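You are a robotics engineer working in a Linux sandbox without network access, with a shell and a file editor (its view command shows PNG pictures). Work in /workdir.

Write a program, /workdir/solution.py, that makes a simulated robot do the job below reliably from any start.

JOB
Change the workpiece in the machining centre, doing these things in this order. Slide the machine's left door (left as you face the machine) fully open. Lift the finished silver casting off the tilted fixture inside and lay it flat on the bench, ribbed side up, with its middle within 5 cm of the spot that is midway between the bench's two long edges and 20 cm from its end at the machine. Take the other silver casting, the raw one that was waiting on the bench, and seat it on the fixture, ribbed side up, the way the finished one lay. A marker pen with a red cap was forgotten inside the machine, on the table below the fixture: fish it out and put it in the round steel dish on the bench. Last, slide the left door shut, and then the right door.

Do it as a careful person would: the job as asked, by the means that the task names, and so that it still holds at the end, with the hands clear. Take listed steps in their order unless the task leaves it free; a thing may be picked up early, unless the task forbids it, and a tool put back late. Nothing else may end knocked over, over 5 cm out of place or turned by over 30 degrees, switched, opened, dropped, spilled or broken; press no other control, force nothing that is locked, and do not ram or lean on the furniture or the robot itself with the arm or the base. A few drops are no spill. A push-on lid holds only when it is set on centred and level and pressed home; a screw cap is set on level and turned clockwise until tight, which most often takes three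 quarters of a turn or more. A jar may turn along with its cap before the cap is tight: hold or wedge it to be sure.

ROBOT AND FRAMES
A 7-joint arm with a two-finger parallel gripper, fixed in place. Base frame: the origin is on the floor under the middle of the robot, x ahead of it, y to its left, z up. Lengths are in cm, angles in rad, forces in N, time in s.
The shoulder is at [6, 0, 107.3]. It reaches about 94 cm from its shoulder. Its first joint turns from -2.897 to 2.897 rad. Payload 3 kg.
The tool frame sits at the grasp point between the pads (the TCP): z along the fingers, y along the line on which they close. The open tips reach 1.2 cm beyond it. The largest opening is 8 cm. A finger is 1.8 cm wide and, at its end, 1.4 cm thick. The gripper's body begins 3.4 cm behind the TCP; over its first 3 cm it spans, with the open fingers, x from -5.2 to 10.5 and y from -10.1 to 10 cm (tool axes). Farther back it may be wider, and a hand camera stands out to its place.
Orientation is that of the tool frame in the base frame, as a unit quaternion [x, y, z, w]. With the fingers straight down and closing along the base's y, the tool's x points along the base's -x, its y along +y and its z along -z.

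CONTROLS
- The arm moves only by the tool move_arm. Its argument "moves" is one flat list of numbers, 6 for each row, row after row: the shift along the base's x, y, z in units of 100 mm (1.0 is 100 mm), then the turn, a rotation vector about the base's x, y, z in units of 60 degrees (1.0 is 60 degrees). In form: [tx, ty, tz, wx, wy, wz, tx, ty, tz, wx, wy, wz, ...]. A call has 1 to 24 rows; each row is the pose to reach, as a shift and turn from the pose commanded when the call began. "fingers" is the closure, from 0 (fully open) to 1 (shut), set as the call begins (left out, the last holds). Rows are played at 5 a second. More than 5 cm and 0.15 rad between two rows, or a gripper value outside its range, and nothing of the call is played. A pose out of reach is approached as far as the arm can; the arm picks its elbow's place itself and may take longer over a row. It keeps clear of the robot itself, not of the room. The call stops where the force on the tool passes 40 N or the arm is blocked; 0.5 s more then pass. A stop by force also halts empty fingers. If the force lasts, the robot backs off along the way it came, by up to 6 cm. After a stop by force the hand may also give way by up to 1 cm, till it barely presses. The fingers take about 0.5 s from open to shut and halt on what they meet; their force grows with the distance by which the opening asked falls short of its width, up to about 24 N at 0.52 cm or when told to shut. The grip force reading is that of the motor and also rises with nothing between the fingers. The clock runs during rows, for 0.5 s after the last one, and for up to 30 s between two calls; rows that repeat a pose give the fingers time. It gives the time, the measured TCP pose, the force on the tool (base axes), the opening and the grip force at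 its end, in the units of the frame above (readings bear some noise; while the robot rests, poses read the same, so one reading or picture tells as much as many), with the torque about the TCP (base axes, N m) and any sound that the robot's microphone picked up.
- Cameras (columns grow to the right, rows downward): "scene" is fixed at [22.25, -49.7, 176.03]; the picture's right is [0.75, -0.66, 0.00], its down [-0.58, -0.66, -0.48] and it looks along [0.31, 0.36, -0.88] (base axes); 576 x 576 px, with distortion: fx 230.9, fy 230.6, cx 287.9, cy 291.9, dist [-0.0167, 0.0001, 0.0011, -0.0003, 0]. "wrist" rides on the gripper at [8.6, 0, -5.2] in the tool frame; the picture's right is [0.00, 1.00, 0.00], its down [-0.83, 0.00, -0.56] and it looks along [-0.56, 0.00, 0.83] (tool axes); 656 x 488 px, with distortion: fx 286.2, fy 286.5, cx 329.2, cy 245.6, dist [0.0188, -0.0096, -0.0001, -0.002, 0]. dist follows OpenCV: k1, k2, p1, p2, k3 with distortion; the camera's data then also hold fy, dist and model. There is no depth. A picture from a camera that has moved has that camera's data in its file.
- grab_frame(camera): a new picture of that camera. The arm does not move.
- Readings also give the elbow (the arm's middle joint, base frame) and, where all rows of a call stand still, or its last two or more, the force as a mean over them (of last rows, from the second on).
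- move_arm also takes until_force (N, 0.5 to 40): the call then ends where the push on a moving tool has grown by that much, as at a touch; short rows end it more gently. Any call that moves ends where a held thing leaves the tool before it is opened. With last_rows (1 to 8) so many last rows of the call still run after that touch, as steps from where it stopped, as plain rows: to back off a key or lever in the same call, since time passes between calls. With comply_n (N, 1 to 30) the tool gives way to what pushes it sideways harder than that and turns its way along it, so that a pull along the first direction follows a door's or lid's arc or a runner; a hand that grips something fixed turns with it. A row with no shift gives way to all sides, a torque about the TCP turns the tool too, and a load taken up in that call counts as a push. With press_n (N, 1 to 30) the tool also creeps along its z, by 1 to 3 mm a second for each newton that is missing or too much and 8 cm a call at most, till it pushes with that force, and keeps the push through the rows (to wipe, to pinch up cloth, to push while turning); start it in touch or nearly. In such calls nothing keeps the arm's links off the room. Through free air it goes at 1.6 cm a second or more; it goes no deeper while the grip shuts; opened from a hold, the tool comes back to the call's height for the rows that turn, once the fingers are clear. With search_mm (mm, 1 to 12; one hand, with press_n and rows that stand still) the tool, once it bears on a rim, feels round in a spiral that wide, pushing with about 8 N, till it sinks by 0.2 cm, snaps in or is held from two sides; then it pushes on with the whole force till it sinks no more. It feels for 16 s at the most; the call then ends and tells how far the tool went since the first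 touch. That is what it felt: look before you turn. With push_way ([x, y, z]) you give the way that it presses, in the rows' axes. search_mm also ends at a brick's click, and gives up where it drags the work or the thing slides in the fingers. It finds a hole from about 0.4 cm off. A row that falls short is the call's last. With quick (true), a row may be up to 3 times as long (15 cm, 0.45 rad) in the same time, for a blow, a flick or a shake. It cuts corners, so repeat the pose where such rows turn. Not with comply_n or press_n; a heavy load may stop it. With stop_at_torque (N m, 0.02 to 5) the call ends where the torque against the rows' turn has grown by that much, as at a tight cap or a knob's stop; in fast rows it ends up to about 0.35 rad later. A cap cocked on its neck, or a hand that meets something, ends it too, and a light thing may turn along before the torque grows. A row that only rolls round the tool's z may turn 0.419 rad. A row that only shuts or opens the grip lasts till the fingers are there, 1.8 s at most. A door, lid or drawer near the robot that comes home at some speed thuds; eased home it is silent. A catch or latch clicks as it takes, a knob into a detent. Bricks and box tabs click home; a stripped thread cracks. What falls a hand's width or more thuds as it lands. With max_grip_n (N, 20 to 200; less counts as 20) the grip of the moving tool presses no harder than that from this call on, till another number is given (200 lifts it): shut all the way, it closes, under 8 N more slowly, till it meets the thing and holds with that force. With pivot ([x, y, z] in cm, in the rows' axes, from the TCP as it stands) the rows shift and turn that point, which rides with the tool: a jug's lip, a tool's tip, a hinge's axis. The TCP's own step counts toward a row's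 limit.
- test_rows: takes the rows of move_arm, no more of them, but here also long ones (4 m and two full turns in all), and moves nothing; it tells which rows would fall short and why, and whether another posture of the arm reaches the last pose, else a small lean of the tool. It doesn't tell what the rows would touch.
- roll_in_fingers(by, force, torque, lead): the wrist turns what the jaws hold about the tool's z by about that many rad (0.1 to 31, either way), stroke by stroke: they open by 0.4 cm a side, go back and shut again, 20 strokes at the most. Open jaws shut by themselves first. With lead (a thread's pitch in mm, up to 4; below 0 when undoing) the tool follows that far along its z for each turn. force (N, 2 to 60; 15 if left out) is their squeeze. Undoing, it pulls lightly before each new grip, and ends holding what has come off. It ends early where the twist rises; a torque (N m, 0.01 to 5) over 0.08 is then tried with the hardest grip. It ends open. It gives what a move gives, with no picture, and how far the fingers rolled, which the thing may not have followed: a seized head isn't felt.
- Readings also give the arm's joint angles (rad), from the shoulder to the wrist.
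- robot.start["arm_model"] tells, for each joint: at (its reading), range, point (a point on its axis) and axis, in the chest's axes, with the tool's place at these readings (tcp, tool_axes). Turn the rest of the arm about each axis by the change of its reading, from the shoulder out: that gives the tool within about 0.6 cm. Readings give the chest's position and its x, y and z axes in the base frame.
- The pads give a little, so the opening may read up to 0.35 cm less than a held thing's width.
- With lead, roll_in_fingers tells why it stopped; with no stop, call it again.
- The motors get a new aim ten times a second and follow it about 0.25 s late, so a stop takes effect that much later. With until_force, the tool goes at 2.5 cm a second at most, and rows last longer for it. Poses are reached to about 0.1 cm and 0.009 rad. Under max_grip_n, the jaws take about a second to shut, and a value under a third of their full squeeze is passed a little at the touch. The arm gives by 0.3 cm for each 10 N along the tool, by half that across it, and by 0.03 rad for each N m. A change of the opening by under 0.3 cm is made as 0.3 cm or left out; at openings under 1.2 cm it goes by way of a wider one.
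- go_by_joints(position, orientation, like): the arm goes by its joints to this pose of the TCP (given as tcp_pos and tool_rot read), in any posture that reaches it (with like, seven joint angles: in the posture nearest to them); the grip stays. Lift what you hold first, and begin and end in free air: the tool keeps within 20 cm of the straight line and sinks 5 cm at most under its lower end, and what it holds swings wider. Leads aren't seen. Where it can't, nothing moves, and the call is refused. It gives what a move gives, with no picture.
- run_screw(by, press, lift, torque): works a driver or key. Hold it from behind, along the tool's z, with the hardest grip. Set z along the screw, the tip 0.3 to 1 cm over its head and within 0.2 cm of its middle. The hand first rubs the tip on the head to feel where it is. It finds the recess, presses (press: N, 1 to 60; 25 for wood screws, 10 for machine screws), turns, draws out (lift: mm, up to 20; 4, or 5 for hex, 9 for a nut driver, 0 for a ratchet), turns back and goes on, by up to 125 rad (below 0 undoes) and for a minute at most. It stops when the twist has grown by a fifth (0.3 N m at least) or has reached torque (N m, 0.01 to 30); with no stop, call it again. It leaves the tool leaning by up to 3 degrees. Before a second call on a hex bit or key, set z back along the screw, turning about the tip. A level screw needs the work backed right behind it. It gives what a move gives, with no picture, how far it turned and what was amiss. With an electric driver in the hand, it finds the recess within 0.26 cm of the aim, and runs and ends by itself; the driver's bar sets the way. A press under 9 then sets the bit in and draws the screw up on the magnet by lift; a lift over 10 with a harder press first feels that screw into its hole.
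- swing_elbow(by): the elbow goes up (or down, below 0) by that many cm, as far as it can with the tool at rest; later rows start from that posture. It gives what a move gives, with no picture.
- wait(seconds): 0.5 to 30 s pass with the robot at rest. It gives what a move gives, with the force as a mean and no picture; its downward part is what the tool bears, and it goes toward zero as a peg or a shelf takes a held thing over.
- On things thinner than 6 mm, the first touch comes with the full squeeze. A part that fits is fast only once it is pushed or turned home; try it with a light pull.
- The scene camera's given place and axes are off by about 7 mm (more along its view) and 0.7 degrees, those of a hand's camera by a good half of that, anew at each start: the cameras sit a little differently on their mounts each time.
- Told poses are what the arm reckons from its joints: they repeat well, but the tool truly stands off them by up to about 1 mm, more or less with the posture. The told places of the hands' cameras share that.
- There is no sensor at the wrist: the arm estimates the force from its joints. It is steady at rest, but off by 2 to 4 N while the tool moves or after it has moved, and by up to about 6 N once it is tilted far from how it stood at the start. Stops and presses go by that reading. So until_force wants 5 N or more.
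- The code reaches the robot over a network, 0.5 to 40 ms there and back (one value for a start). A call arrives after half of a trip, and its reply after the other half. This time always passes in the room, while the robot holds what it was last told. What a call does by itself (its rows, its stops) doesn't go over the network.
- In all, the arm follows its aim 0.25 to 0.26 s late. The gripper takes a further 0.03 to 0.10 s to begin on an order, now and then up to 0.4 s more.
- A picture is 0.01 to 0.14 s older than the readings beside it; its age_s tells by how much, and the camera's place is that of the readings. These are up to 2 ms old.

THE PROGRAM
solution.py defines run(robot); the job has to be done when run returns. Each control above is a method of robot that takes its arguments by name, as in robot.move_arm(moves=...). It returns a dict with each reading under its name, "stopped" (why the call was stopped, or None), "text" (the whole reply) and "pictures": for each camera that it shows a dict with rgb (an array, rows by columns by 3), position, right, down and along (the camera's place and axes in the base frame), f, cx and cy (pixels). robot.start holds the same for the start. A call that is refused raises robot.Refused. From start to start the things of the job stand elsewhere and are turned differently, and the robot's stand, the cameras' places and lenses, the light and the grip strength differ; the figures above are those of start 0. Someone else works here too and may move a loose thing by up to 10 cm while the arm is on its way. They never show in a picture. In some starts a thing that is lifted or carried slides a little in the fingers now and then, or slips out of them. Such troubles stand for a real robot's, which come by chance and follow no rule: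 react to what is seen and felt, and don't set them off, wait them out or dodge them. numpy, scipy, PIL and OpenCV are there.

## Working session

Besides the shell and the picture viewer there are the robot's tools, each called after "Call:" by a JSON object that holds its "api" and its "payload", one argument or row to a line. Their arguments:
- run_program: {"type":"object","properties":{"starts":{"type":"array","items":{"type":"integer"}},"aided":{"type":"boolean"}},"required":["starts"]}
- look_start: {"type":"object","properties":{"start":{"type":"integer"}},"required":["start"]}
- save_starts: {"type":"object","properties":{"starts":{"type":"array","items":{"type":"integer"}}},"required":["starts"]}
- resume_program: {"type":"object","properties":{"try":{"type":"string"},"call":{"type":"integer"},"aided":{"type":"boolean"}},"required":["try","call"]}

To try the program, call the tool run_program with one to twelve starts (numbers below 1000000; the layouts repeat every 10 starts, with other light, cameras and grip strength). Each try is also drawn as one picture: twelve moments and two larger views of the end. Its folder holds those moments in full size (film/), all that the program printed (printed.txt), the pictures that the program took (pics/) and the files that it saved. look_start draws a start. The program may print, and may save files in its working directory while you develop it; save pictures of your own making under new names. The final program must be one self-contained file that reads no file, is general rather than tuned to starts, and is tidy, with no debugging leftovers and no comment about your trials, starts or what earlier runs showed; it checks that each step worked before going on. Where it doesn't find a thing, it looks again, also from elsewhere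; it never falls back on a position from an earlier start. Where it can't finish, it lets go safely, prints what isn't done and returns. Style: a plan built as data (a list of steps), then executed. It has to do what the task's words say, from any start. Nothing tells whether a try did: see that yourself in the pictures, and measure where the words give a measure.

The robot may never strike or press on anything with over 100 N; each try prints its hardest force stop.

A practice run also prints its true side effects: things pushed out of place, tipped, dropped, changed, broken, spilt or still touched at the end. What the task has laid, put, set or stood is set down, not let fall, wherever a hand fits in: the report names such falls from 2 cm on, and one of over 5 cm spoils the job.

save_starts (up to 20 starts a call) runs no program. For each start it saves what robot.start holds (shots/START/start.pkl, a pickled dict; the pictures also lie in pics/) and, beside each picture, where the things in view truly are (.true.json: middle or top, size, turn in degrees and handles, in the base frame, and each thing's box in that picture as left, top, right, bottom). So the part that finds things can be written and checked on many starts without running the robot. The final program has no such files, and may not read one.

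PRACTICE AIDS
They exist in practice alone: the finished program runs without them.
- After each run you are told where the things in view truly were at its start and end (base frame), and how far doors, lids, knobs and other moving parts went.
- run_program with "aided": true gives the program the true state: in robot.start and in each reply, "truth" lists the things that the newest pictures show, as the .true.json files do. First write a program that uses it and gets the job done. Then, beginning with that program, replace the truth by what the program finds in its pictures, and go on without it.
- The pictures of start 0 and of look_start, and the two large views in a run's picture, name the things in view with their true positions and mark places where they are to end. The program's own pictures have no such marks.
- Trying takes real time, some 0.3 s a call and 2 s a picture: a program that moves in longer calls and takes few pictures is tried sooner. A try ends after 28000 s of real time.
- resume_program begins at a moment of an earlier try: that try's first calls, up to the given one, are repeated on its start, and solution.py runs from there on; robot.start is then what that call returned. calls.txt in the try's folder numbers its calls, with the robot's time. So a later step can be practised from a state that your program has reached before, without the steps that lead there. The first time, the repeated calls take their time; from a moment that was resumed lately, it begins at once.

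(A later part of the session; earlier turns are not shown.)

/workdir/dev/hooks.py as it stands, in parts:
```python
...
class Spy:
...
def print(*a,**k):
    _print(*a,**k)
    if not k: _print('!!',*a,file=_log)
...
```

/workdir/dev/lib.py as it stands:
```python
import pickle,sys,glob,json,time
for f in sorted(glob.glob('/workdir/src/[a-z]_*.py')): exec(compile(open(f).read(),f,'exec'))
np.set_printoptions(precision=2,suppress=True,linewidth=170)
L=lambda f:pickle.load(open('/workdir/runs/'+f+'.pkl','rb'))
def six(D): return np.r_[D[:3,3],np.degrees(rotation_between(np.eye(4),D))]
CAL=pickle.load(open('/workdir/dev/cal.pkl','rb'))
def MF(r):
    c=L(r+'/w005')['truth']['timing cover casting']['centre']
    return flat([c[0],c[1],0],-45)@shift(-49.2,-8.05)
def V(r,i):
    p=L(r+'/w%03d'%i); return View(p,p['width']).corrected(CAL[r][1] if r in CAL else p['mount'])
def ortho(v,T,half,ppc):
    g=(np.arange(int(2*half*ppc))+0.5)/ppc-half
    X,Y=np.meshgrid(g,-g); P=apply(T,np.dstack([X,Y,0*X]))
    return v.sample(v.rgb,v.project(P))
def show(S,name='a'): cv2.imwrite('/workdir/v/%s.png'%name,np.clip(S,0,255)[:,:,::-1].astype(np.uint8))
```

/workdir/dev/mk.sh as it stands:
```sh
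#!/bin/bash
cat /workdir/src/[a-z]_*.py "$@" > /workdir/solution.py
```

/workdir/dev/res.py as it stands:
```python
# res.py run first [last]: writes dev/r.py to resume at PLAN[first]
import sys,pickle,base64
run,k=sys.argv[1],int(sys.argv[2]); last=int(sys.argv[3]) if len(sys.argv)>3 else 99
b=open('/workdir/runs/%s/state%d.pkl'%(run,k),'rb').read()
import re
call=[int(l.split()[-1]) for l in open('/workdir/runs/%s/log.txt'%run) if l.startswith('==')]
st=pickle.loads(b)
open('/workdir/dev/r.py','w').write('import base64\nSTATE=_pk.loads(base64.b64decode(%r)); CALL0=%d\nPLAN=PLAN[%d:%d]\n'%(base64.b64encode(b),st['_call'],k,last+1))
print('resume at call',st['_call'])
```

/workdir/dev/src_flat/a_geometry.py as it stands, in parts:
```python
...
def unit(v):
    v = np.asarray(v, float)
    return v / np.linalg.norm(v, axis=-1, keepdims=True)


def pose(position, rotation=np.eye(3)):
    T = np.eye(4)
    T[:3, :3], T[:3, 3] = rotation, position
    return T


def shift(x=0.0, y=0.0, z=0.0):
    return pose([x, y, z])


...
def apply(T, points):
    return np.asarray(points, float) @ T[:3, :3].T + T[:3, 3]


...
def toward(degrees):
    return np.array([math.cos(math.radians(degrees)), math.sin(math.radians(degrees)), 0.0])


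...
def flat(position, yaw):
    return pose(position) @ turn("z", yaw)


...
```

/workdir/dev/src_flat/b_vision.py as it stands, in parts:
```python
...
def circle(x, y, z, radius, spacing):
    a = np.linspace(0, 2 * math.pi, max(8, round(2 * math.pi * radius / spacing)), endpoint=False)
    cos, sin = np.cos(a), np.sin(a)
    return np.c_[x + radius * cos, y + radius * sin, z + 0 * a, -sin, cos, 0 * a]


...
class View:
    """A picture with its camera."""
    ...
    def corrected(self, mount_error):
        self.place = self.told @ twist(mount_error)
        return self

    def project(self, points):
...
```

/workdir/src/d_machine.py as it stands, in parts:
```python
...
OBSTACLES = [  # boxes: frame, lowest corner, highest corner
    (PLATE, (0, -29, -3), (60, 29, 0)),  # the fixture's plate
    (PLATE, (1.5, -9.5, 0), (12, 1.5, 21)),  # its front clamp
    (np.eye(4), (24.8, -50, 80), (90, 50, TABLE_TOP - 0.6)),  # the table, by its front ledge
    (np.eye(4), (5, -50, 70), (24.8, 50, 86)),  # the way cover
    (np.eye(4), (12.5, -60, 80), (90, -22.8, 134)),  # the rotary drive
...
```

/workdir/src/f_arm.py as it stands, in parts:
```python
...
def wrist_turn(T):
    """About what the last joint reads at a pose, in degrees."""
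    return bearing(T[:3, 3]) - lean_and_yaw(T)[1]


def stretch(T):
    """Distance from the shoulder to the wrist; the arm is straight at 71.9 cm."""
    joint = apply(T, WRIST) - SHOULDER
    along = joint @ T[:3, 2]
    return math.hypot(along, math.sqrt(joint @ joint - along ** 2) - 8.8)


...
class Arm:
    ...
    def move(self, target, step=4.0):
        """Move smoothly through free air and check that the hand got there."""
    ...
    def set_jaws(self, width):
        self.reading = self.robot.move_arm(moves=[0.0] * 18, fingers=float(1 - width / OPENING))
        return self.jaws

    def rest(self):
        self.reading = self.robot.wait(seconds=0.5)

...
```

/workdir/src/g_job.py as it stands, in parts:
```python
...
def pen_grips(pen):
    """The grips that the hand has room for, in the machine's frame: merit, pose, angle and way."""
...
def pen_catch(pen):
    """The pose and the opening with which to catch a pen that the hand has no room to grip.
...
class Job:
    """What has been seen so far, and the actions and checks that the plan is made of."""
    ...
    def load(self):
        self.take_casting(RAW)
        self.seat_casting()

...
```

```bash
cd /workdir; cat > dev/pp.sh <<'E'
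#!/bin/bash
sed -n '/== put the pen/,$p' /workdir/runs/$1/log.txt | grep -vE ' wait | picture' | sed -E 's/ q \[[^]]*\] el \[[^]]*\]//; s/ move_//; s/ +/ /g; s/ tilt 0.0//; s/the force on the tool changed by/F/' | cut -c1-110 | sed -n "${2:-1},${3:-60}p"
E
chmod +x dev/pp.sh; dev/pp.sh 060_start310 1 62; echo; dev/pp.sh 060_start311 1 28
```

```text
== put the pen in the dish | call 128
 #129 t=286.6 [29.81, 0.06, 130.02] F [0.4, -1.3, -0.1] w 2.59 0.1 
 #130 t=289.7 [52.77, -23.14, 118.64] F [0.2, -0.4, 1.1] w 2.59 0.1 
 > find_pen T[ 57.62 -32.08 92.9 ] yaw 45.0 | 1.46
 #133 t=292.4 [52.76, -23.13, 118.64] F [0.0, -0.2, 1.1] w 7.99 0.1 
 #134 t=295.8 [54.95, -26.25, 105.62] F [0.4, 0.4, 0.8] w 7.99 0.0 
 > find_pen T[ 57.78 -32.48 92.9 ] yaw 44.0 | 1.54
 lower [30.7 -0.81 93.65] yaw -35 pitch 35 run -6 room 1.9
 #137 t=299.9 [55.11, -26.64, 96.27] F [-0.3, 0.0, 0.7] w 7.99 0.1 
 #138 t=302.4 [59.38, -30.96, 96.18] F [0.3, -0.4, 1.8] w 7.99 0.0 
 #139 t=304.4 [59.27, -30.94, 93.69] F [1.2, 0.7, 2.4] w 7.99 0.1 
 #140 t=305.7 [59.27, -30.94, 93.69] F [1.0, 1.2, 2.5] w 5.69 0.0 
 #141 t=306.8 [59.27, -30.94, 93.69] F [1.2, 1.3, 2.5] w 5.29 0.0 
 #142 t=307.9 [59.27, -30.94, 93.69] F [0.9, 0.9, 2.6] w 4.9 0.1 
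 #143 t=309.0 [59.27, -30.94, 93.69] F [0.9, 1.1, 2.5] w 4.5 0.2 
 #144 t=310.3 [59.27, -30.94, 93.69] F [1.0, 1.0, 2.5] w 4.1 0.2 
 #145 t=311.6 [59.27, -30.94, 93.69] F [0.9, 1.1, 2.7] w 3.71 0.1 
 #146 t=312.9 [59.27, -30.94, 93.69] F [1.0, 1.1, 2.5] w 3.31 0.1 
 #147 t=314.1 [59.27, -30.94, 93.69] F [1.0, 1.0, 2.4] w 2.92 0.0 
 #148 t=315.2 [59.27, -30.94, 93.69] F [1.3, 1.0, 2.1] w 2.48 0.1 
 #149 t=316.5 [59.27, -30.94, 93.69] F [0.8, 1.0, 2.3] w 5.0 0.1 
 #150 t=318.4 [59.4, -30.89, 96.21] F [0.9, -0.3, 1.0] w 5.0 0.1 
 #151 t=320.9 [55.14, -26.68, 96.25] F [-0.3, -0.2, 0.0] w 5.0 0.0 
 #152 t=323.8 [54.93, -26.23, 105.67] F [0.6, 0.6, 0.6] w 5.0 0.0 
 > find_pen T[ 59.08 -33.26 92.9 ] yaw 82.0 | 1.55
 #155 t=326.3 [54.92, -26.24, 105.64] F [0.5, 0.4, 0.7] w 7.99 0.1 
 #156 t=328.2 [55.12, -26.83, 105.62] F [0.8, 0.9, 1.5] w 7.99 0.1 
 > find_pen T[ 59.24 -33.24 92.9 ] yaw 81.0 | 1.55
 lower [30.95 -0.75 93.65] yaw -30 pitch 35 run -6 room 2.2
 #159 t=332.3 [55.47, -26.76, 96.32] F [0.2, -0.2, 0.6] w 7.99 0.0 
 #160 t=334.6 [59.41, -31.07, 96.21] F [0.9, 0.2, 0.4] w 7.99 0.0 
 #161 t=336.6 [59.57, -31.06, 93.69] F [1.7, -0.7, -0.1] w 7.99 0.1 
 #162 t=337.9 [59.57, -31.06, 93.68] F [1.2, -0.7, -0.2] w 4.1 0.0 
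 #163 t=339.0 [59.57, -31.06, 93.69] F [1.4, -0.6, -0.2] w 3.71 0.0 
 #164 t=340.3 [59.57, -31.06, 93.69] F [1.5, -0.5, 0.0] w 3.31 0.0 
 #165 t=341.4 [59.57, -31.06, 93.69] F [1.4, -0.5, -0.2] w 2.92 0.0 
 #166 t=342.7 [59.57, -31.06, 93.69] F [1.4, -0.5, -0.2] w 2.48 0.0 
 #167 t=344.1 [59.57, -31.06, 93.7] F [1.6, -0.8, 0.3] w 1.69 29.0 
 #168 t=345.8 [59.43, -31.0, 96.18] F [0.3, -0.2, 0.2] w 1.69 29.1 
 #169 t=347.9 [55.51, -26.83, 96.36] F [2.2, -1.0, 1.0] w 1.69 29.3 
 #170 t=349.8 [55.19, -26.8, 103.25] F [0.6, -1.0, 0.7] w 0.0 22.8 row 8: the held thing left the tool; th hea
!! Trouble with 'put the pen in the dish': stopped in row 8: the held thing left the tool; the commanded pose 
 #172 t=352.5 [55.16, -26.8, 105.65] F [0.4, 0.4, 1.1] w 0.0 23.2 
 #173 t=356.2 [52.76, -23.13, 118.59] F [0.9, 0.4, 0.9] w 0.0 23.2 
 #174 t=360.0 [41.27, -11.54, 124.32] F [0.3, -0.3, 0.9] w 0.0 22.3 
 #175 t=363.7 [29.82, 0.07, 130.04] F [0.0, 0.1, 0.4] w 0.0 22.5 
 #176 t=366.2 [45.56, 15.52, 134.98] F [1.5, -0.2, 1.7] w 0.0 22.1 
 #177 t=369.3 [42.98, 31.1, 103.42] F [1.3, 1.0, 1.6] w 0.0 22.1 
 > find_dish T[47.29 34.6 72. ] yaw -45.6 | 0.71
 > find_pen None | 0.00
 #180 t=373.3 [33.67, 43.34, 125.82] F [0.6, -1.4, 0.1] w 0.0 22.9 
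 > find_pen T[ 19.32 127.17 72.9 ] yaw -126.0 | 0.48
 #183 t=376.4 [24.54, 49.37, 122.32] F [1.5, -1.6, 0.1] w 0.0 22.8 
 > find_pen T[ 25.72 140.74 72.9 ] yaw 106.0 | 0.43
 #186 t=381.0 [45.57, 15.48, 135.0] F [0.6, 0.1, 0.1] w 0.0 22.6 
 #187 t=383.6 [29.88, 0.06, 129.96] F [1.4, -0.5, 0.9] w 0.0 22.6 
 #188 t=386.7 [52.72, -23.11, 118.72] F [0.8, -0.4, 0.7] w 0.0 23.0 
 > find_pen None | 0.00
 #191 t=390.0 [53.8, -21.27, 108.8] F [0.2, -0.2, 2.1] w 0.0 22.6 
 > find_pen None | 0.00
 #194 t=393.4 [60.82, -10.91, 118.95] F [1.7, -0.5, -0.7] w 0.0 23.1 
 > find_pen None | 0.00

== put the pen in the dish | call 123
 #124 t=277.9 [29.54, -0.35, 129.97] F [-0.3, -0.2, -2.6] w 2.61 0.1 
 #125 t=281.0 [52.78, -23.3, 118.67] F [-1.4, -1.2, -2.1] w 2.61 0.0 
 > find_pen T[ 55.61 -36.58 92.9 ] yaw -2.0 | 1.51
 #128 t=283.8 [52.77, -23.28, 118.66] F [-1.3, -1.2, -2.2] w 7.99 0.1 
 #129 t=287.1 [51.3, -34.42, 105.72] F [0.1, 0.8, -1.4] w 7.99 0.0 
 > find_pen T[ 55.74 -36.53 92.9 ] yaw -3.0 | 1.57
 lower [30.4 -8.72 93.65] yaw 25 pitch 25 run -3 room 1.8
 #132 t=291.3 [51.37, -34.29, 96.25] F [-0.2, -1.0, -2.1] w 7.99 0.2 
 #133 t=293.2 [53.56, -36.41, 96.21] F [-0.2, 1.3, -1.2] w 7.99 0.0 
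 #134 t=295.1 [53.55, -36.55, 93.68] F [-0.5, -1.2, -1.3] w 7.99 0.1 
 #135 t=296.5 [53.57, -36.52, 93.65] F [0.1, -0.1, -2.4] w 3.7 0.0 
 #136 t=297.8 [53.57, -36.52, 93.65] F [0.1, 0.0, -2.3] w 3.3 0.1 
 #137 t=299.1 [53.57, -36.52, 93.65] F [0.1, -0.1, -2.4] w 2.9 0.0 
 #138 t=300.3 [53.57, -36.52, 93.65] F [0.2, 0.0, -2.3] w 2.51 0.0 
 #139 t=301.6 [53.57, -36.52, 93.65] F [0.1, 0.0, -2.4] w 0.0 24.6 
!! Trouble with 'put the pen in the dish': the fingers missed the pen
 #141 t=304.4 [53.49, -36.39, 96.21] F [0.7, -1.5, -2.5] w 0.0 25.0 
 #142 t=306.1 [51.41, -34.32, 96.29] F [0.3, -0.6, -1.0] w 0.0 24.3 
 #143 t=308.8 [51.28, -34.36, 105.67] F [-0.9, -0.8, -1.9] w 0.0 24.4 
 #144 t=312.6 [52.77, -23.26, 118.75] F [-1.8, -0.8, -1.8] w 0.0 25.4 
 #145 t=316.3 [41.17, -11.88, 124.28] F [-0.5, -2.0, -1.5] w 0.0 24.6 
 #146 t=320.1 [29.51, -0.31, 130.0] F [-1.1, -0.3, -2.2] w 0.0 25.0 
 #147 t=321.6 [29.62, -0.37, 130.0] F [-0.9, 0.2, -1.1] w 0.0 24.4 
 #148 t=324.7 [52.71, -23.34, 118.73] F [-0.2, -0.2, -1.0] w 0.0 24.2 
 > find_pen T[ 56.03 -45.36 92.9 ] yaw 0.0 | 1.63
 #151 t=327.4 [52.7, -23.32, 118.73] F [-0.1, -0.2, -1.0] w 7.99 0.0 
!! Trouble with 'put the pen in the dish': the hand has no room at the pen
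```

```bash
cd /workdir; ls runs/060_start311 runs/060_start311/film | head -30; ls runs/060_start311/pics | head -5; dev/pp.sh 060_start316 1 40 | grep -E "find_pen|lower|!!"; dev/pp.sh 060_start329 1 90 | grep -E "find_pen|lower|!!"
```

```text
runs/060_start311:
calls.txt
film
film.png
log.txt
pics
printed.txt
solution.py
state0.pkl
state1.pkl
state2.pkl
state3.pkl
state4.pkl
state5.pkl
w007.pkl
w010.pkl
w013.pkl
w016.pkl
w022.pkl
w038.pkl
w041.pkl
w049.pkl
w051.pkl
w054.pkl
w060.pkl
w067.pkl
w071.pkl
w079.pkl
w082.pkl
w087.pkl
000_scene.json
000_scene.png
000_wrist.json
000_wrist.png
009_wrist.json
 > find_pen T[ 67.3 -17.88 92.9 ] yaw -1.0 | 1.44
 > find_pen T[ 67.46 -18.11 92.9 ] yaw -2.0 | 1.44
 lower [30.63 7.55 93.65] yaw 30 pitch 35 run -6 room 2.5
!! Trouble with 'put the pen in the dish': the fingers missed the pen
 > find_pen T[ 67.98 -21.1 92.9 ] yaw -1.0 | 1.49
 > find_pen T[ 68.3 -21.4 92.9] yaw -1.0 | 1.51
 lower [32.24 4.56 93.65] yaw 25 pitch 35 run -6 room 1.5
 > find_pen T[ 51.02 -37.97 92.9 ] yaw -126.0 | 1.50
 > find_pen T[ 51.1 -38.33 92.9 ] yaw -127.0 | 1.57
 lower [29.73 -9.57 93.65] yaw -40 pitch 35 run -6 room 2.1
 > find_pen T[ 51.89 -38.98 92.9 ] yaw -107.0 | 1.57
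 > find_pen T[ 51.97 -39.02 92.9 ] yaw -107.0 | 1.56
 lower [30.14 -9.68 93.65] yaw -35 pitch 35 run -6 room 2.4
 > find_pen T[ 52.37 -39.03 92.9 ] yaw -101.0 | 1.56
 > find_pen T[ 52.49 -39.05 92.9 ] yaw -101.0 | 1.51
 lower [30.34 -9.45 93.65] yaw -30 pitch 35 run -6 room 2.8
 > find_pen T[ 52.92 -39. 92.9 ] yaw -96.0 | 1.56
 > find_pen T[ 52.92 -39.02 92.9 ] yaw -96.0 | 1.53
 lower [30.47 -9.23 93.65] yaw -30 pitch 35 run -6 room 2.6
```

View /workdir/runs/060_start311/film.png

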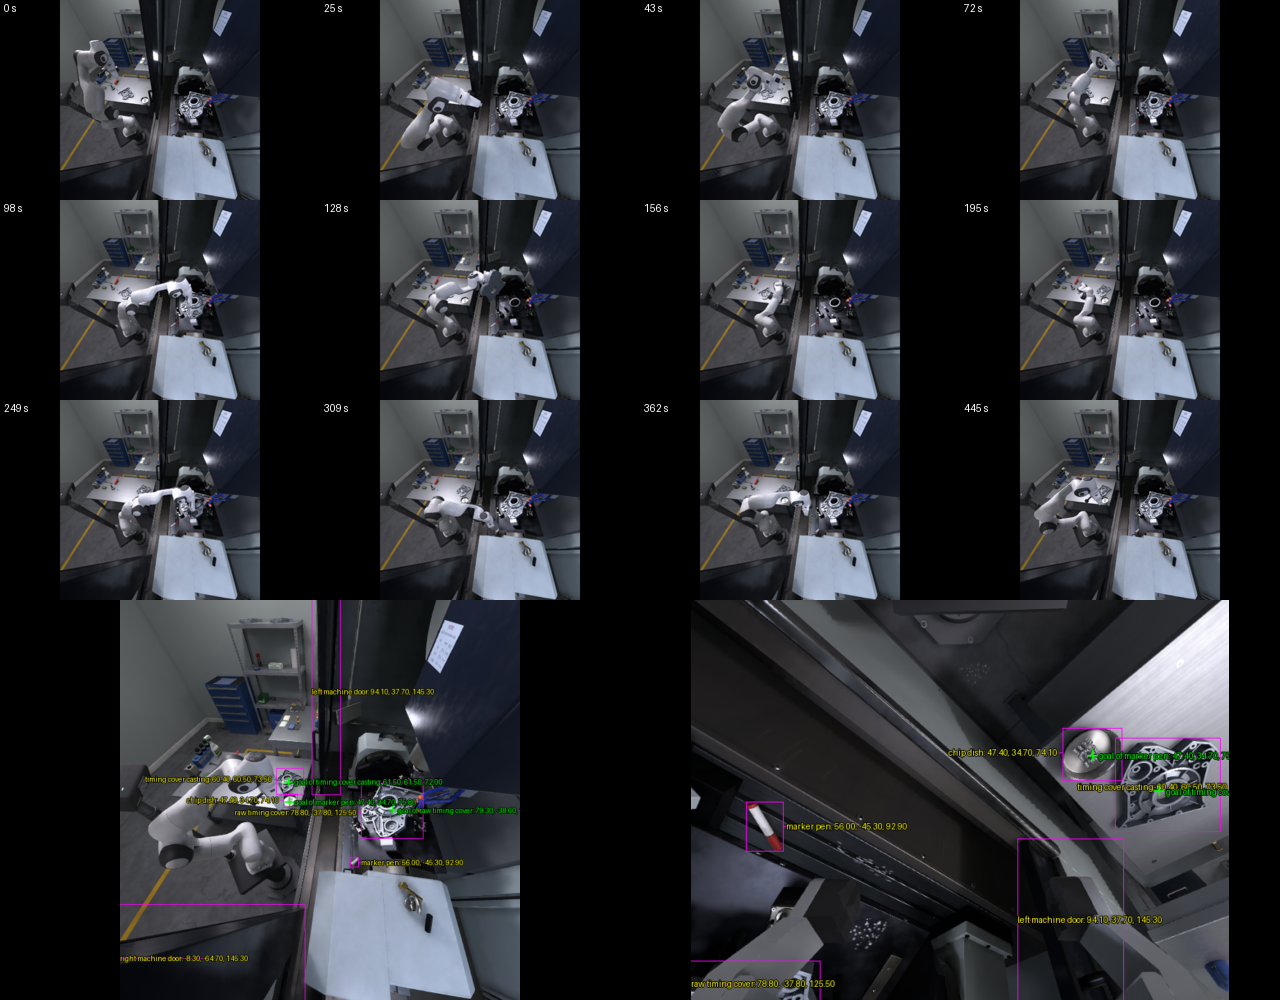

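```bash
cd /workdir/dev; cat > t48.py <<'E'
exec(open('lib.py').read())
P0=[(30.3,-2.9,-90),(32.1,-7.3,43),(32.6,1.2,-41),(29.8,0.1,-42),(33.0,11.6,43),(31.0,3.7,-70),(32.0,9.3,43),(32.6,2.0,-42),(33.5,10.5,-8),(29.6,-11.5,-82)]
rng=np.random.default_rng(0); bad=[]; n=0; per=np.zeros(10)
for k,(x,y,a) in enumerate(P0):
    for _ in range(30):
        d=rng.uniform(3,10); t=rng.normal(-30,40); p=np.array([x,y,92.9])+d*toward(t); yaw=a+rng.normal(0,4)
        if p[0]<27.5 or p[1]-6.75*abs(toward(yaw)[1])<-21.6: continue
        n+=1; pen=flat(p,yaw)
        try: pen_catch(pen)
        except StepFailed:
            if not pen_grips(pen): bad.append((k,p[0],p[1],yaw)); per[k]+=1
print(n,len(bad),per)
for b in bad: print('%d X %.1f Y %.1f yaw %.0f'%b,end=' | ')
pickle.dump(bad,open('bad.pkl','wb'))
E
time python3 t48.py
```

```text
290 77 [18. 11.  7.  0.  7. 10.  4.  6.  3. 11.]
0 X 36.4 Y -7.2 yaw -87 | 0 X 37.5 Y -1.9 yaw -93 | 0 X 35.8 Y -10.7 yaw -90 | 0 X 37.3 Y -8.5 yaw -95 | 0 X 35.3 Y -1.9 yaw -91 | 0 X 36.9 Y -6.1 yaw -93 | 0 X 36.9 Y -10.3 yaw -89 | 0 X 36.4 Y -7.8 yaw -91 | 0 X 37.8 Y -5.8 yaw -89 | 0 X 35.5 Y -6.6 yaw -87 | 0 X 37.5 Y -2.7 yaw -89 | 0 X 38.4 Y 1.5 yaw -82 | 0 X 35.5 Y -4.2 yaw -88 | 0 X 37.1 Y -4.9 yaw -91 | 0 X 35.8 Y -11.2 yaw -86 | 0 X 35.6 Y 3.5 yaw -89 | 0 X 36.3 Y -8.9 yaw -94 | 0 X 38.3 Y -3.6 yaw -88 | 1 X 41.2 Y -10.6 yaw 47 | 1 X 37.6 Y -14.7 yaw 38 | 1 X 37.1 Y -15.4 yaw 45 | 1 X 36.8 Y -15.6 yaw 49 | 1 X 41.8 Y -6.7 yaw 43 | 1 X 34.3 Y -13.8 yaw 39 | 1 X 39.4 Y -12.3 yaw 40 | 1 X 37.1 Y -13.4 yaw 43 | 1 X 40.7 Y -10.1 yaw 43 | 1 X 37.4 Y -13.9 yaw 42 | 1 X 39.8 Y -12.1 yaw 43 | 2 X 42.2 Y 3.5 yaw -41 | 2 X 42.3 Y 1.6 yaw -43 | 2 X 40.7 Y -3.5 yaw -43 | 2 X 40.7 Y 4.4 yaw -42 | 2 X 41.5 Y 3.2 yaw -45 | 2 X 41.1 Y 1.8 yaw -44 | 2 X 39.7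 Y -4.2 yaw -47 | 4 X 42.0 Y 11.4 yaw 44 | 4 X 41.0 Y 7.8 yaw 40 | 4 X 40.9 Y 9.4 yaw 46 | 4 X 42.6 Y 8.9 yaw 45 | 4 X 42.5 Y 14.3 yaw 41 | 4 X 41.2 Y 7.3 yaw 47 | 4 X 40.8 Y 13.3 yaw 46 | 5 X 39.6 Y -0.4 yaw -68 | 5 X 39.7 Y 0.9 yaw -68 | 5 X 37.5 Y 3.9 yaw -75 | 5 X 36.3 Y -0.8 yaw -86 | 5 X 37.5 Y 0.5 yaw -73 | 5 X 39.6 Y 1.9 yaw -77 | 5 X 40.0 Y 6.9 yaw -69 | 5 X 37.4 Y 2.3 yaw -67 | 5 X 40.7 Y 1.3 yaw -77 | 5 X 37.2 Y 9.5 yaw -69 | 6 X 39.5 Y 7.8 yaw 48 | 6 X 40.9 Y 6.7 yaw 43 | 6 X 39.8 Y 6.6 yaw 46 | 6 X 40.3 Y 10.1 yaw 47 | 7 X 40.8 Y -1.6 yaw -37 | 7 X 41.1 Y -0.8 yaw -42 | 7 X 40.6 Y -0.2 yaw -47 | 7 X 42.1 Y 3.9 yaw -43 | 7 X 41.6 Y 5.4 yaw -40 | 7 X 40.6 Y 4.9 yaw -46 | 8 X 43.3 Y 9.1 yaw -4 | 8 X 43.4 Y 11.2 yaw -1 | 8 X 42.8 Y 7.0 yaw -5 | 9 X 37.6 Y -15.0 yaw -75 | 9 X 37.6 Y -9.0 yaw -87 | 9 X 36.0 Y -10.9 yaw -82 | 9 X 36.7 Y -14.4 yaw -78 | 9 X 36.4 Y -11.2 yaw -79 | 9 X 35.5 Y -14.7 yaw -80 | 9 X 35.9 Y -14.6 yaw -81 | 9 X 38.4 Y -8.8 yaw -78 | 9 X 38.0 Y -12.0 yaw -84 | 9 X 39.0 Y -12.9 yaw -83 | 9 X 37.9 Y -12.0 yaw -80 | 
real	1m7.003s
user	1m6.467s
sys	0m0.197s
```

```bash
cd /workdir/dev; python3 res.py 060_start311 5; cat > e24.py <<'E'

def run(robot):
    spy=Spy(robot); job=Job(spy); arm=job.arm
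    cam=np.array(robot.start['pictures']['scene']['position']) if 'scene' in robot.start.get('pictures',{}) else np.array([22.25,-49.7,176.03])
    arm.set_jaws(8)
    p=np.array([24.,-41,156])
    def ori(p,which,yaw):
        v=unit(p-cam); z=toward(yaw); z=unit(z-v*(z@v))
        if which=='y+': y=v; x=np.cross(y,z)
        if which=='y-': y=-v; x=np.cross(y,z)
        if which=='x+': x=v; y=np.cross(z,x)
        if which=='x-': x=-v; y=np.cross(z,x)
        R=np.column_stack([x,y,z]); return pose(p+5*z,R)
    for w in ('x+','y+','y-','x-'):
        try:
            T=ori(p,w,-50); print(w,wrist_turn(T),stretch(T))
            arm.move(T); arm.rest(); spy.grab_frame(camera='scene')
        except StepFailed as e: print(w,e)
E
./mk.sh hooks.py r.py e24.py
```

```text
resume at call 123
```

Call:
{"api": "resume_program", "payload": {
  "try": "060_start311",
  "call": 123
}}

```text
start 311: the program ran to its end; ended at 304 s after 15 calls; force stops 0; side effects: none; picture: runs/061_start311/film.png
truly, at the start (base frame, cm): left machine door middle [62.4, 6.1, 145.3], slid to 0.0 (shut 0.0, open 44.8); timing cover casting middle [78.7, -37.8, 125.5], turned -135.0 degrees; robot bench top [36.4, 105.0, 72.0], turned -135.0 degrees; raw timing cover middle [26.0, 75.9, 73.5], turned -49.0 degrees; fixture seat top [79.3, -38.6, 124.3], turned -135.0 degrees; marker pen middle [55.6, -36.8, 92.9], turned -2.0 degrees; chip dish middle [47.4, 34.7, 74.1], turned -135.0 degrees; right machine door middle [-8.3, -64.7, 145.3], slid to 44.8 (shut 0.0, open 44.8)
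truly, at the end (base frame, cm): left machine door middle [94.1, 37.7, 145.3], slid to 44.8 (shut 0.0, open 44.8); timing cover casting middle [60.4, 60.5, 73.5], turned -122.0 degrees; robot bench top [36.4, 105.0, 72.0], turned -135.0 degrees; raw timing cover middle [78.8, -37.8, 125.5], turned -135.0 degrees; fixture seat top [79.3, -38.6, 124.3], turned -135.0 degrees; marker pen middle [55.6, -36.8, 92.9], turned -2.0 degrees; chip dish middle [47.4, 34.7, 74.1], turned -135.0 degrees; right machine door middle [-8.3, -64.7, 145.3], slid to 44.8 (shut 0.0, open 44.8)
truly, parts that move: left machine door slides from 0 (shut) to 448 (open) mm: 0 at the start, 0 to 448 on the way, 448 at the end; right machine door slides from 0 (shut) to 448 (open) mm: 448 at the start, 448 to 448 on the way, 448 at the end; front fixture clamp turns from 0 (shut) to 72 (open) degrees: 72 at the start, 72 to 72 on the way, 72 at the end; front piston rod slides from 0 (shut) to 13 (open) mm: 13.3 at the start, 13.3 to 13.3 on the way, 13.3 at the end; right fixture clamp turns from 0 (shut) to 72 (open) degrees: 72 at the start, 72 to 72 on the way, 72 at the end; tilting fixture turns from 0 (shut) to 35 (open) degrees: 35 at the start, 35 to 35 on the way, 35 at the end; left fixture clamp turns from 0 (shut) to 72 (open) degrees: 72 at the start, 72 to 72 on the way, 72 at the end; right piston rod slides from 0 (shut) to 13 (open) mm: 13.3 at the start, 13.3 to 13.3 on the way, 13.3 at the end
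x+ 0.539076724558015 52.39910555992535
y+ -89.46092327544198 52.39910555992535
y- 90.53907672455802 52.39910555992535
x- -179.46092327544198 52.39910555992535
```

```bash
cd /workdir/dev; cat > t49.py <<'E'
exec(open('lib.py').read())
fs=sorted(glob.glob('/workdir/runs/061_start311/s0*.pkl')); tiles=[]
planes=[np.array([[0,0,1,0],[1,0,0,0],[0,1,0,0],[0,0,0,1.]]),np.array([[1,0,0,0],[0,0,-1,0],[0,1,0,0],[0,0,0,1.]])]
for k,f in enumerate(fs):
    p=pickle.load(open(f,'rb')); v=View(p); P=planes[k in (1,2)]
    ppc=22; half=14
    F=p['T']@P@shift(0,-8)
    im=np.clip(ortho(v,F,half,ppc)*1.3,0,255).astype(np.uint8).copy()
    for a in range(-12,13,2):
        for b in range(-20,5,2):
            q=(int((a+half)*ppc),int((half-(b+8))*ppc)); cv2.circle(im,q,2 if a%10 or b%10 else 4,(255,0,0) if (a==0 or b==0) else (0,200,0),-1)
    tiles.append(im)
show(np.vstack([np.hstack(tiles[:2]),np.hstack(tiles[2:])]))
E
python3 t49.py
```

```text
(no output)
```

View /workdir/v/a.png

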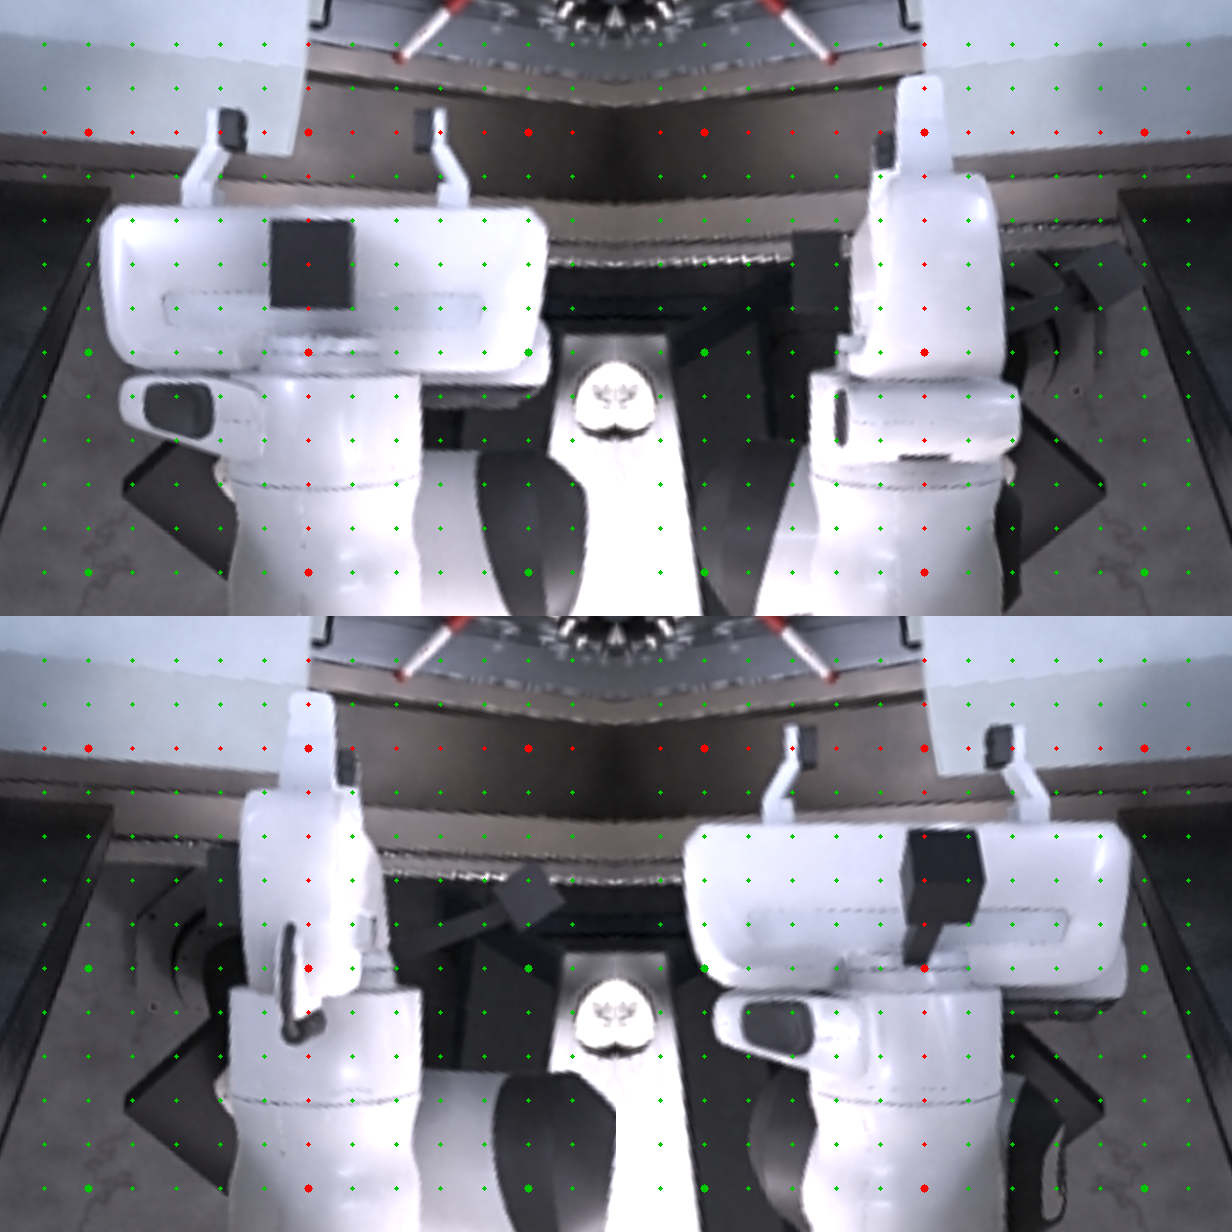

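```bash
cd /workdir/dev; cat > t50.py <<'E'
exec(open('lib.py').read())
tiles=[]
for r,i in (('058_start200',162),('058_start200',175),('058_start200',132),('060_start311',127)):
    p=L(r+'/w%03d'%i); v=View(p).corrected(p['mount']); M=p['machine']
    im=cv2.resize(np.clip(255*(p['rgb']/255.)**0.6,0,255).astype(np.uint8),None,fx=1.4,fy=1.4)
    def ln(F,a,b,c):
        q=v.project(apply(M@F,np.linspace(a,b,20)))*1.4; cv2.polylines(im,[np.int32(q)],False,c,1)
    for k,(F,lo,hi) in enumerate(OBSTACLES[:2]):
        lo=np.array(lo,float);hi=np.array(hi,float)
        if k==0: hi[0]=12
        for ax in range(3):
            for s in itertools.product((0,1),(0,1)):
                a=np.where(np.insert(s,ax,0),hi,lo); b=np.where(np.insert(s,ax,1),hi,lo); ln(F,a,b,(0,255,0) if k else (255,255,0))
    tiles.append(im[180:])
show(np.vstack([np.hstack(tiles[:2]),np.hstack(tiles[2:])]))
E
python3 t50.py
```

```text
(no output)
```

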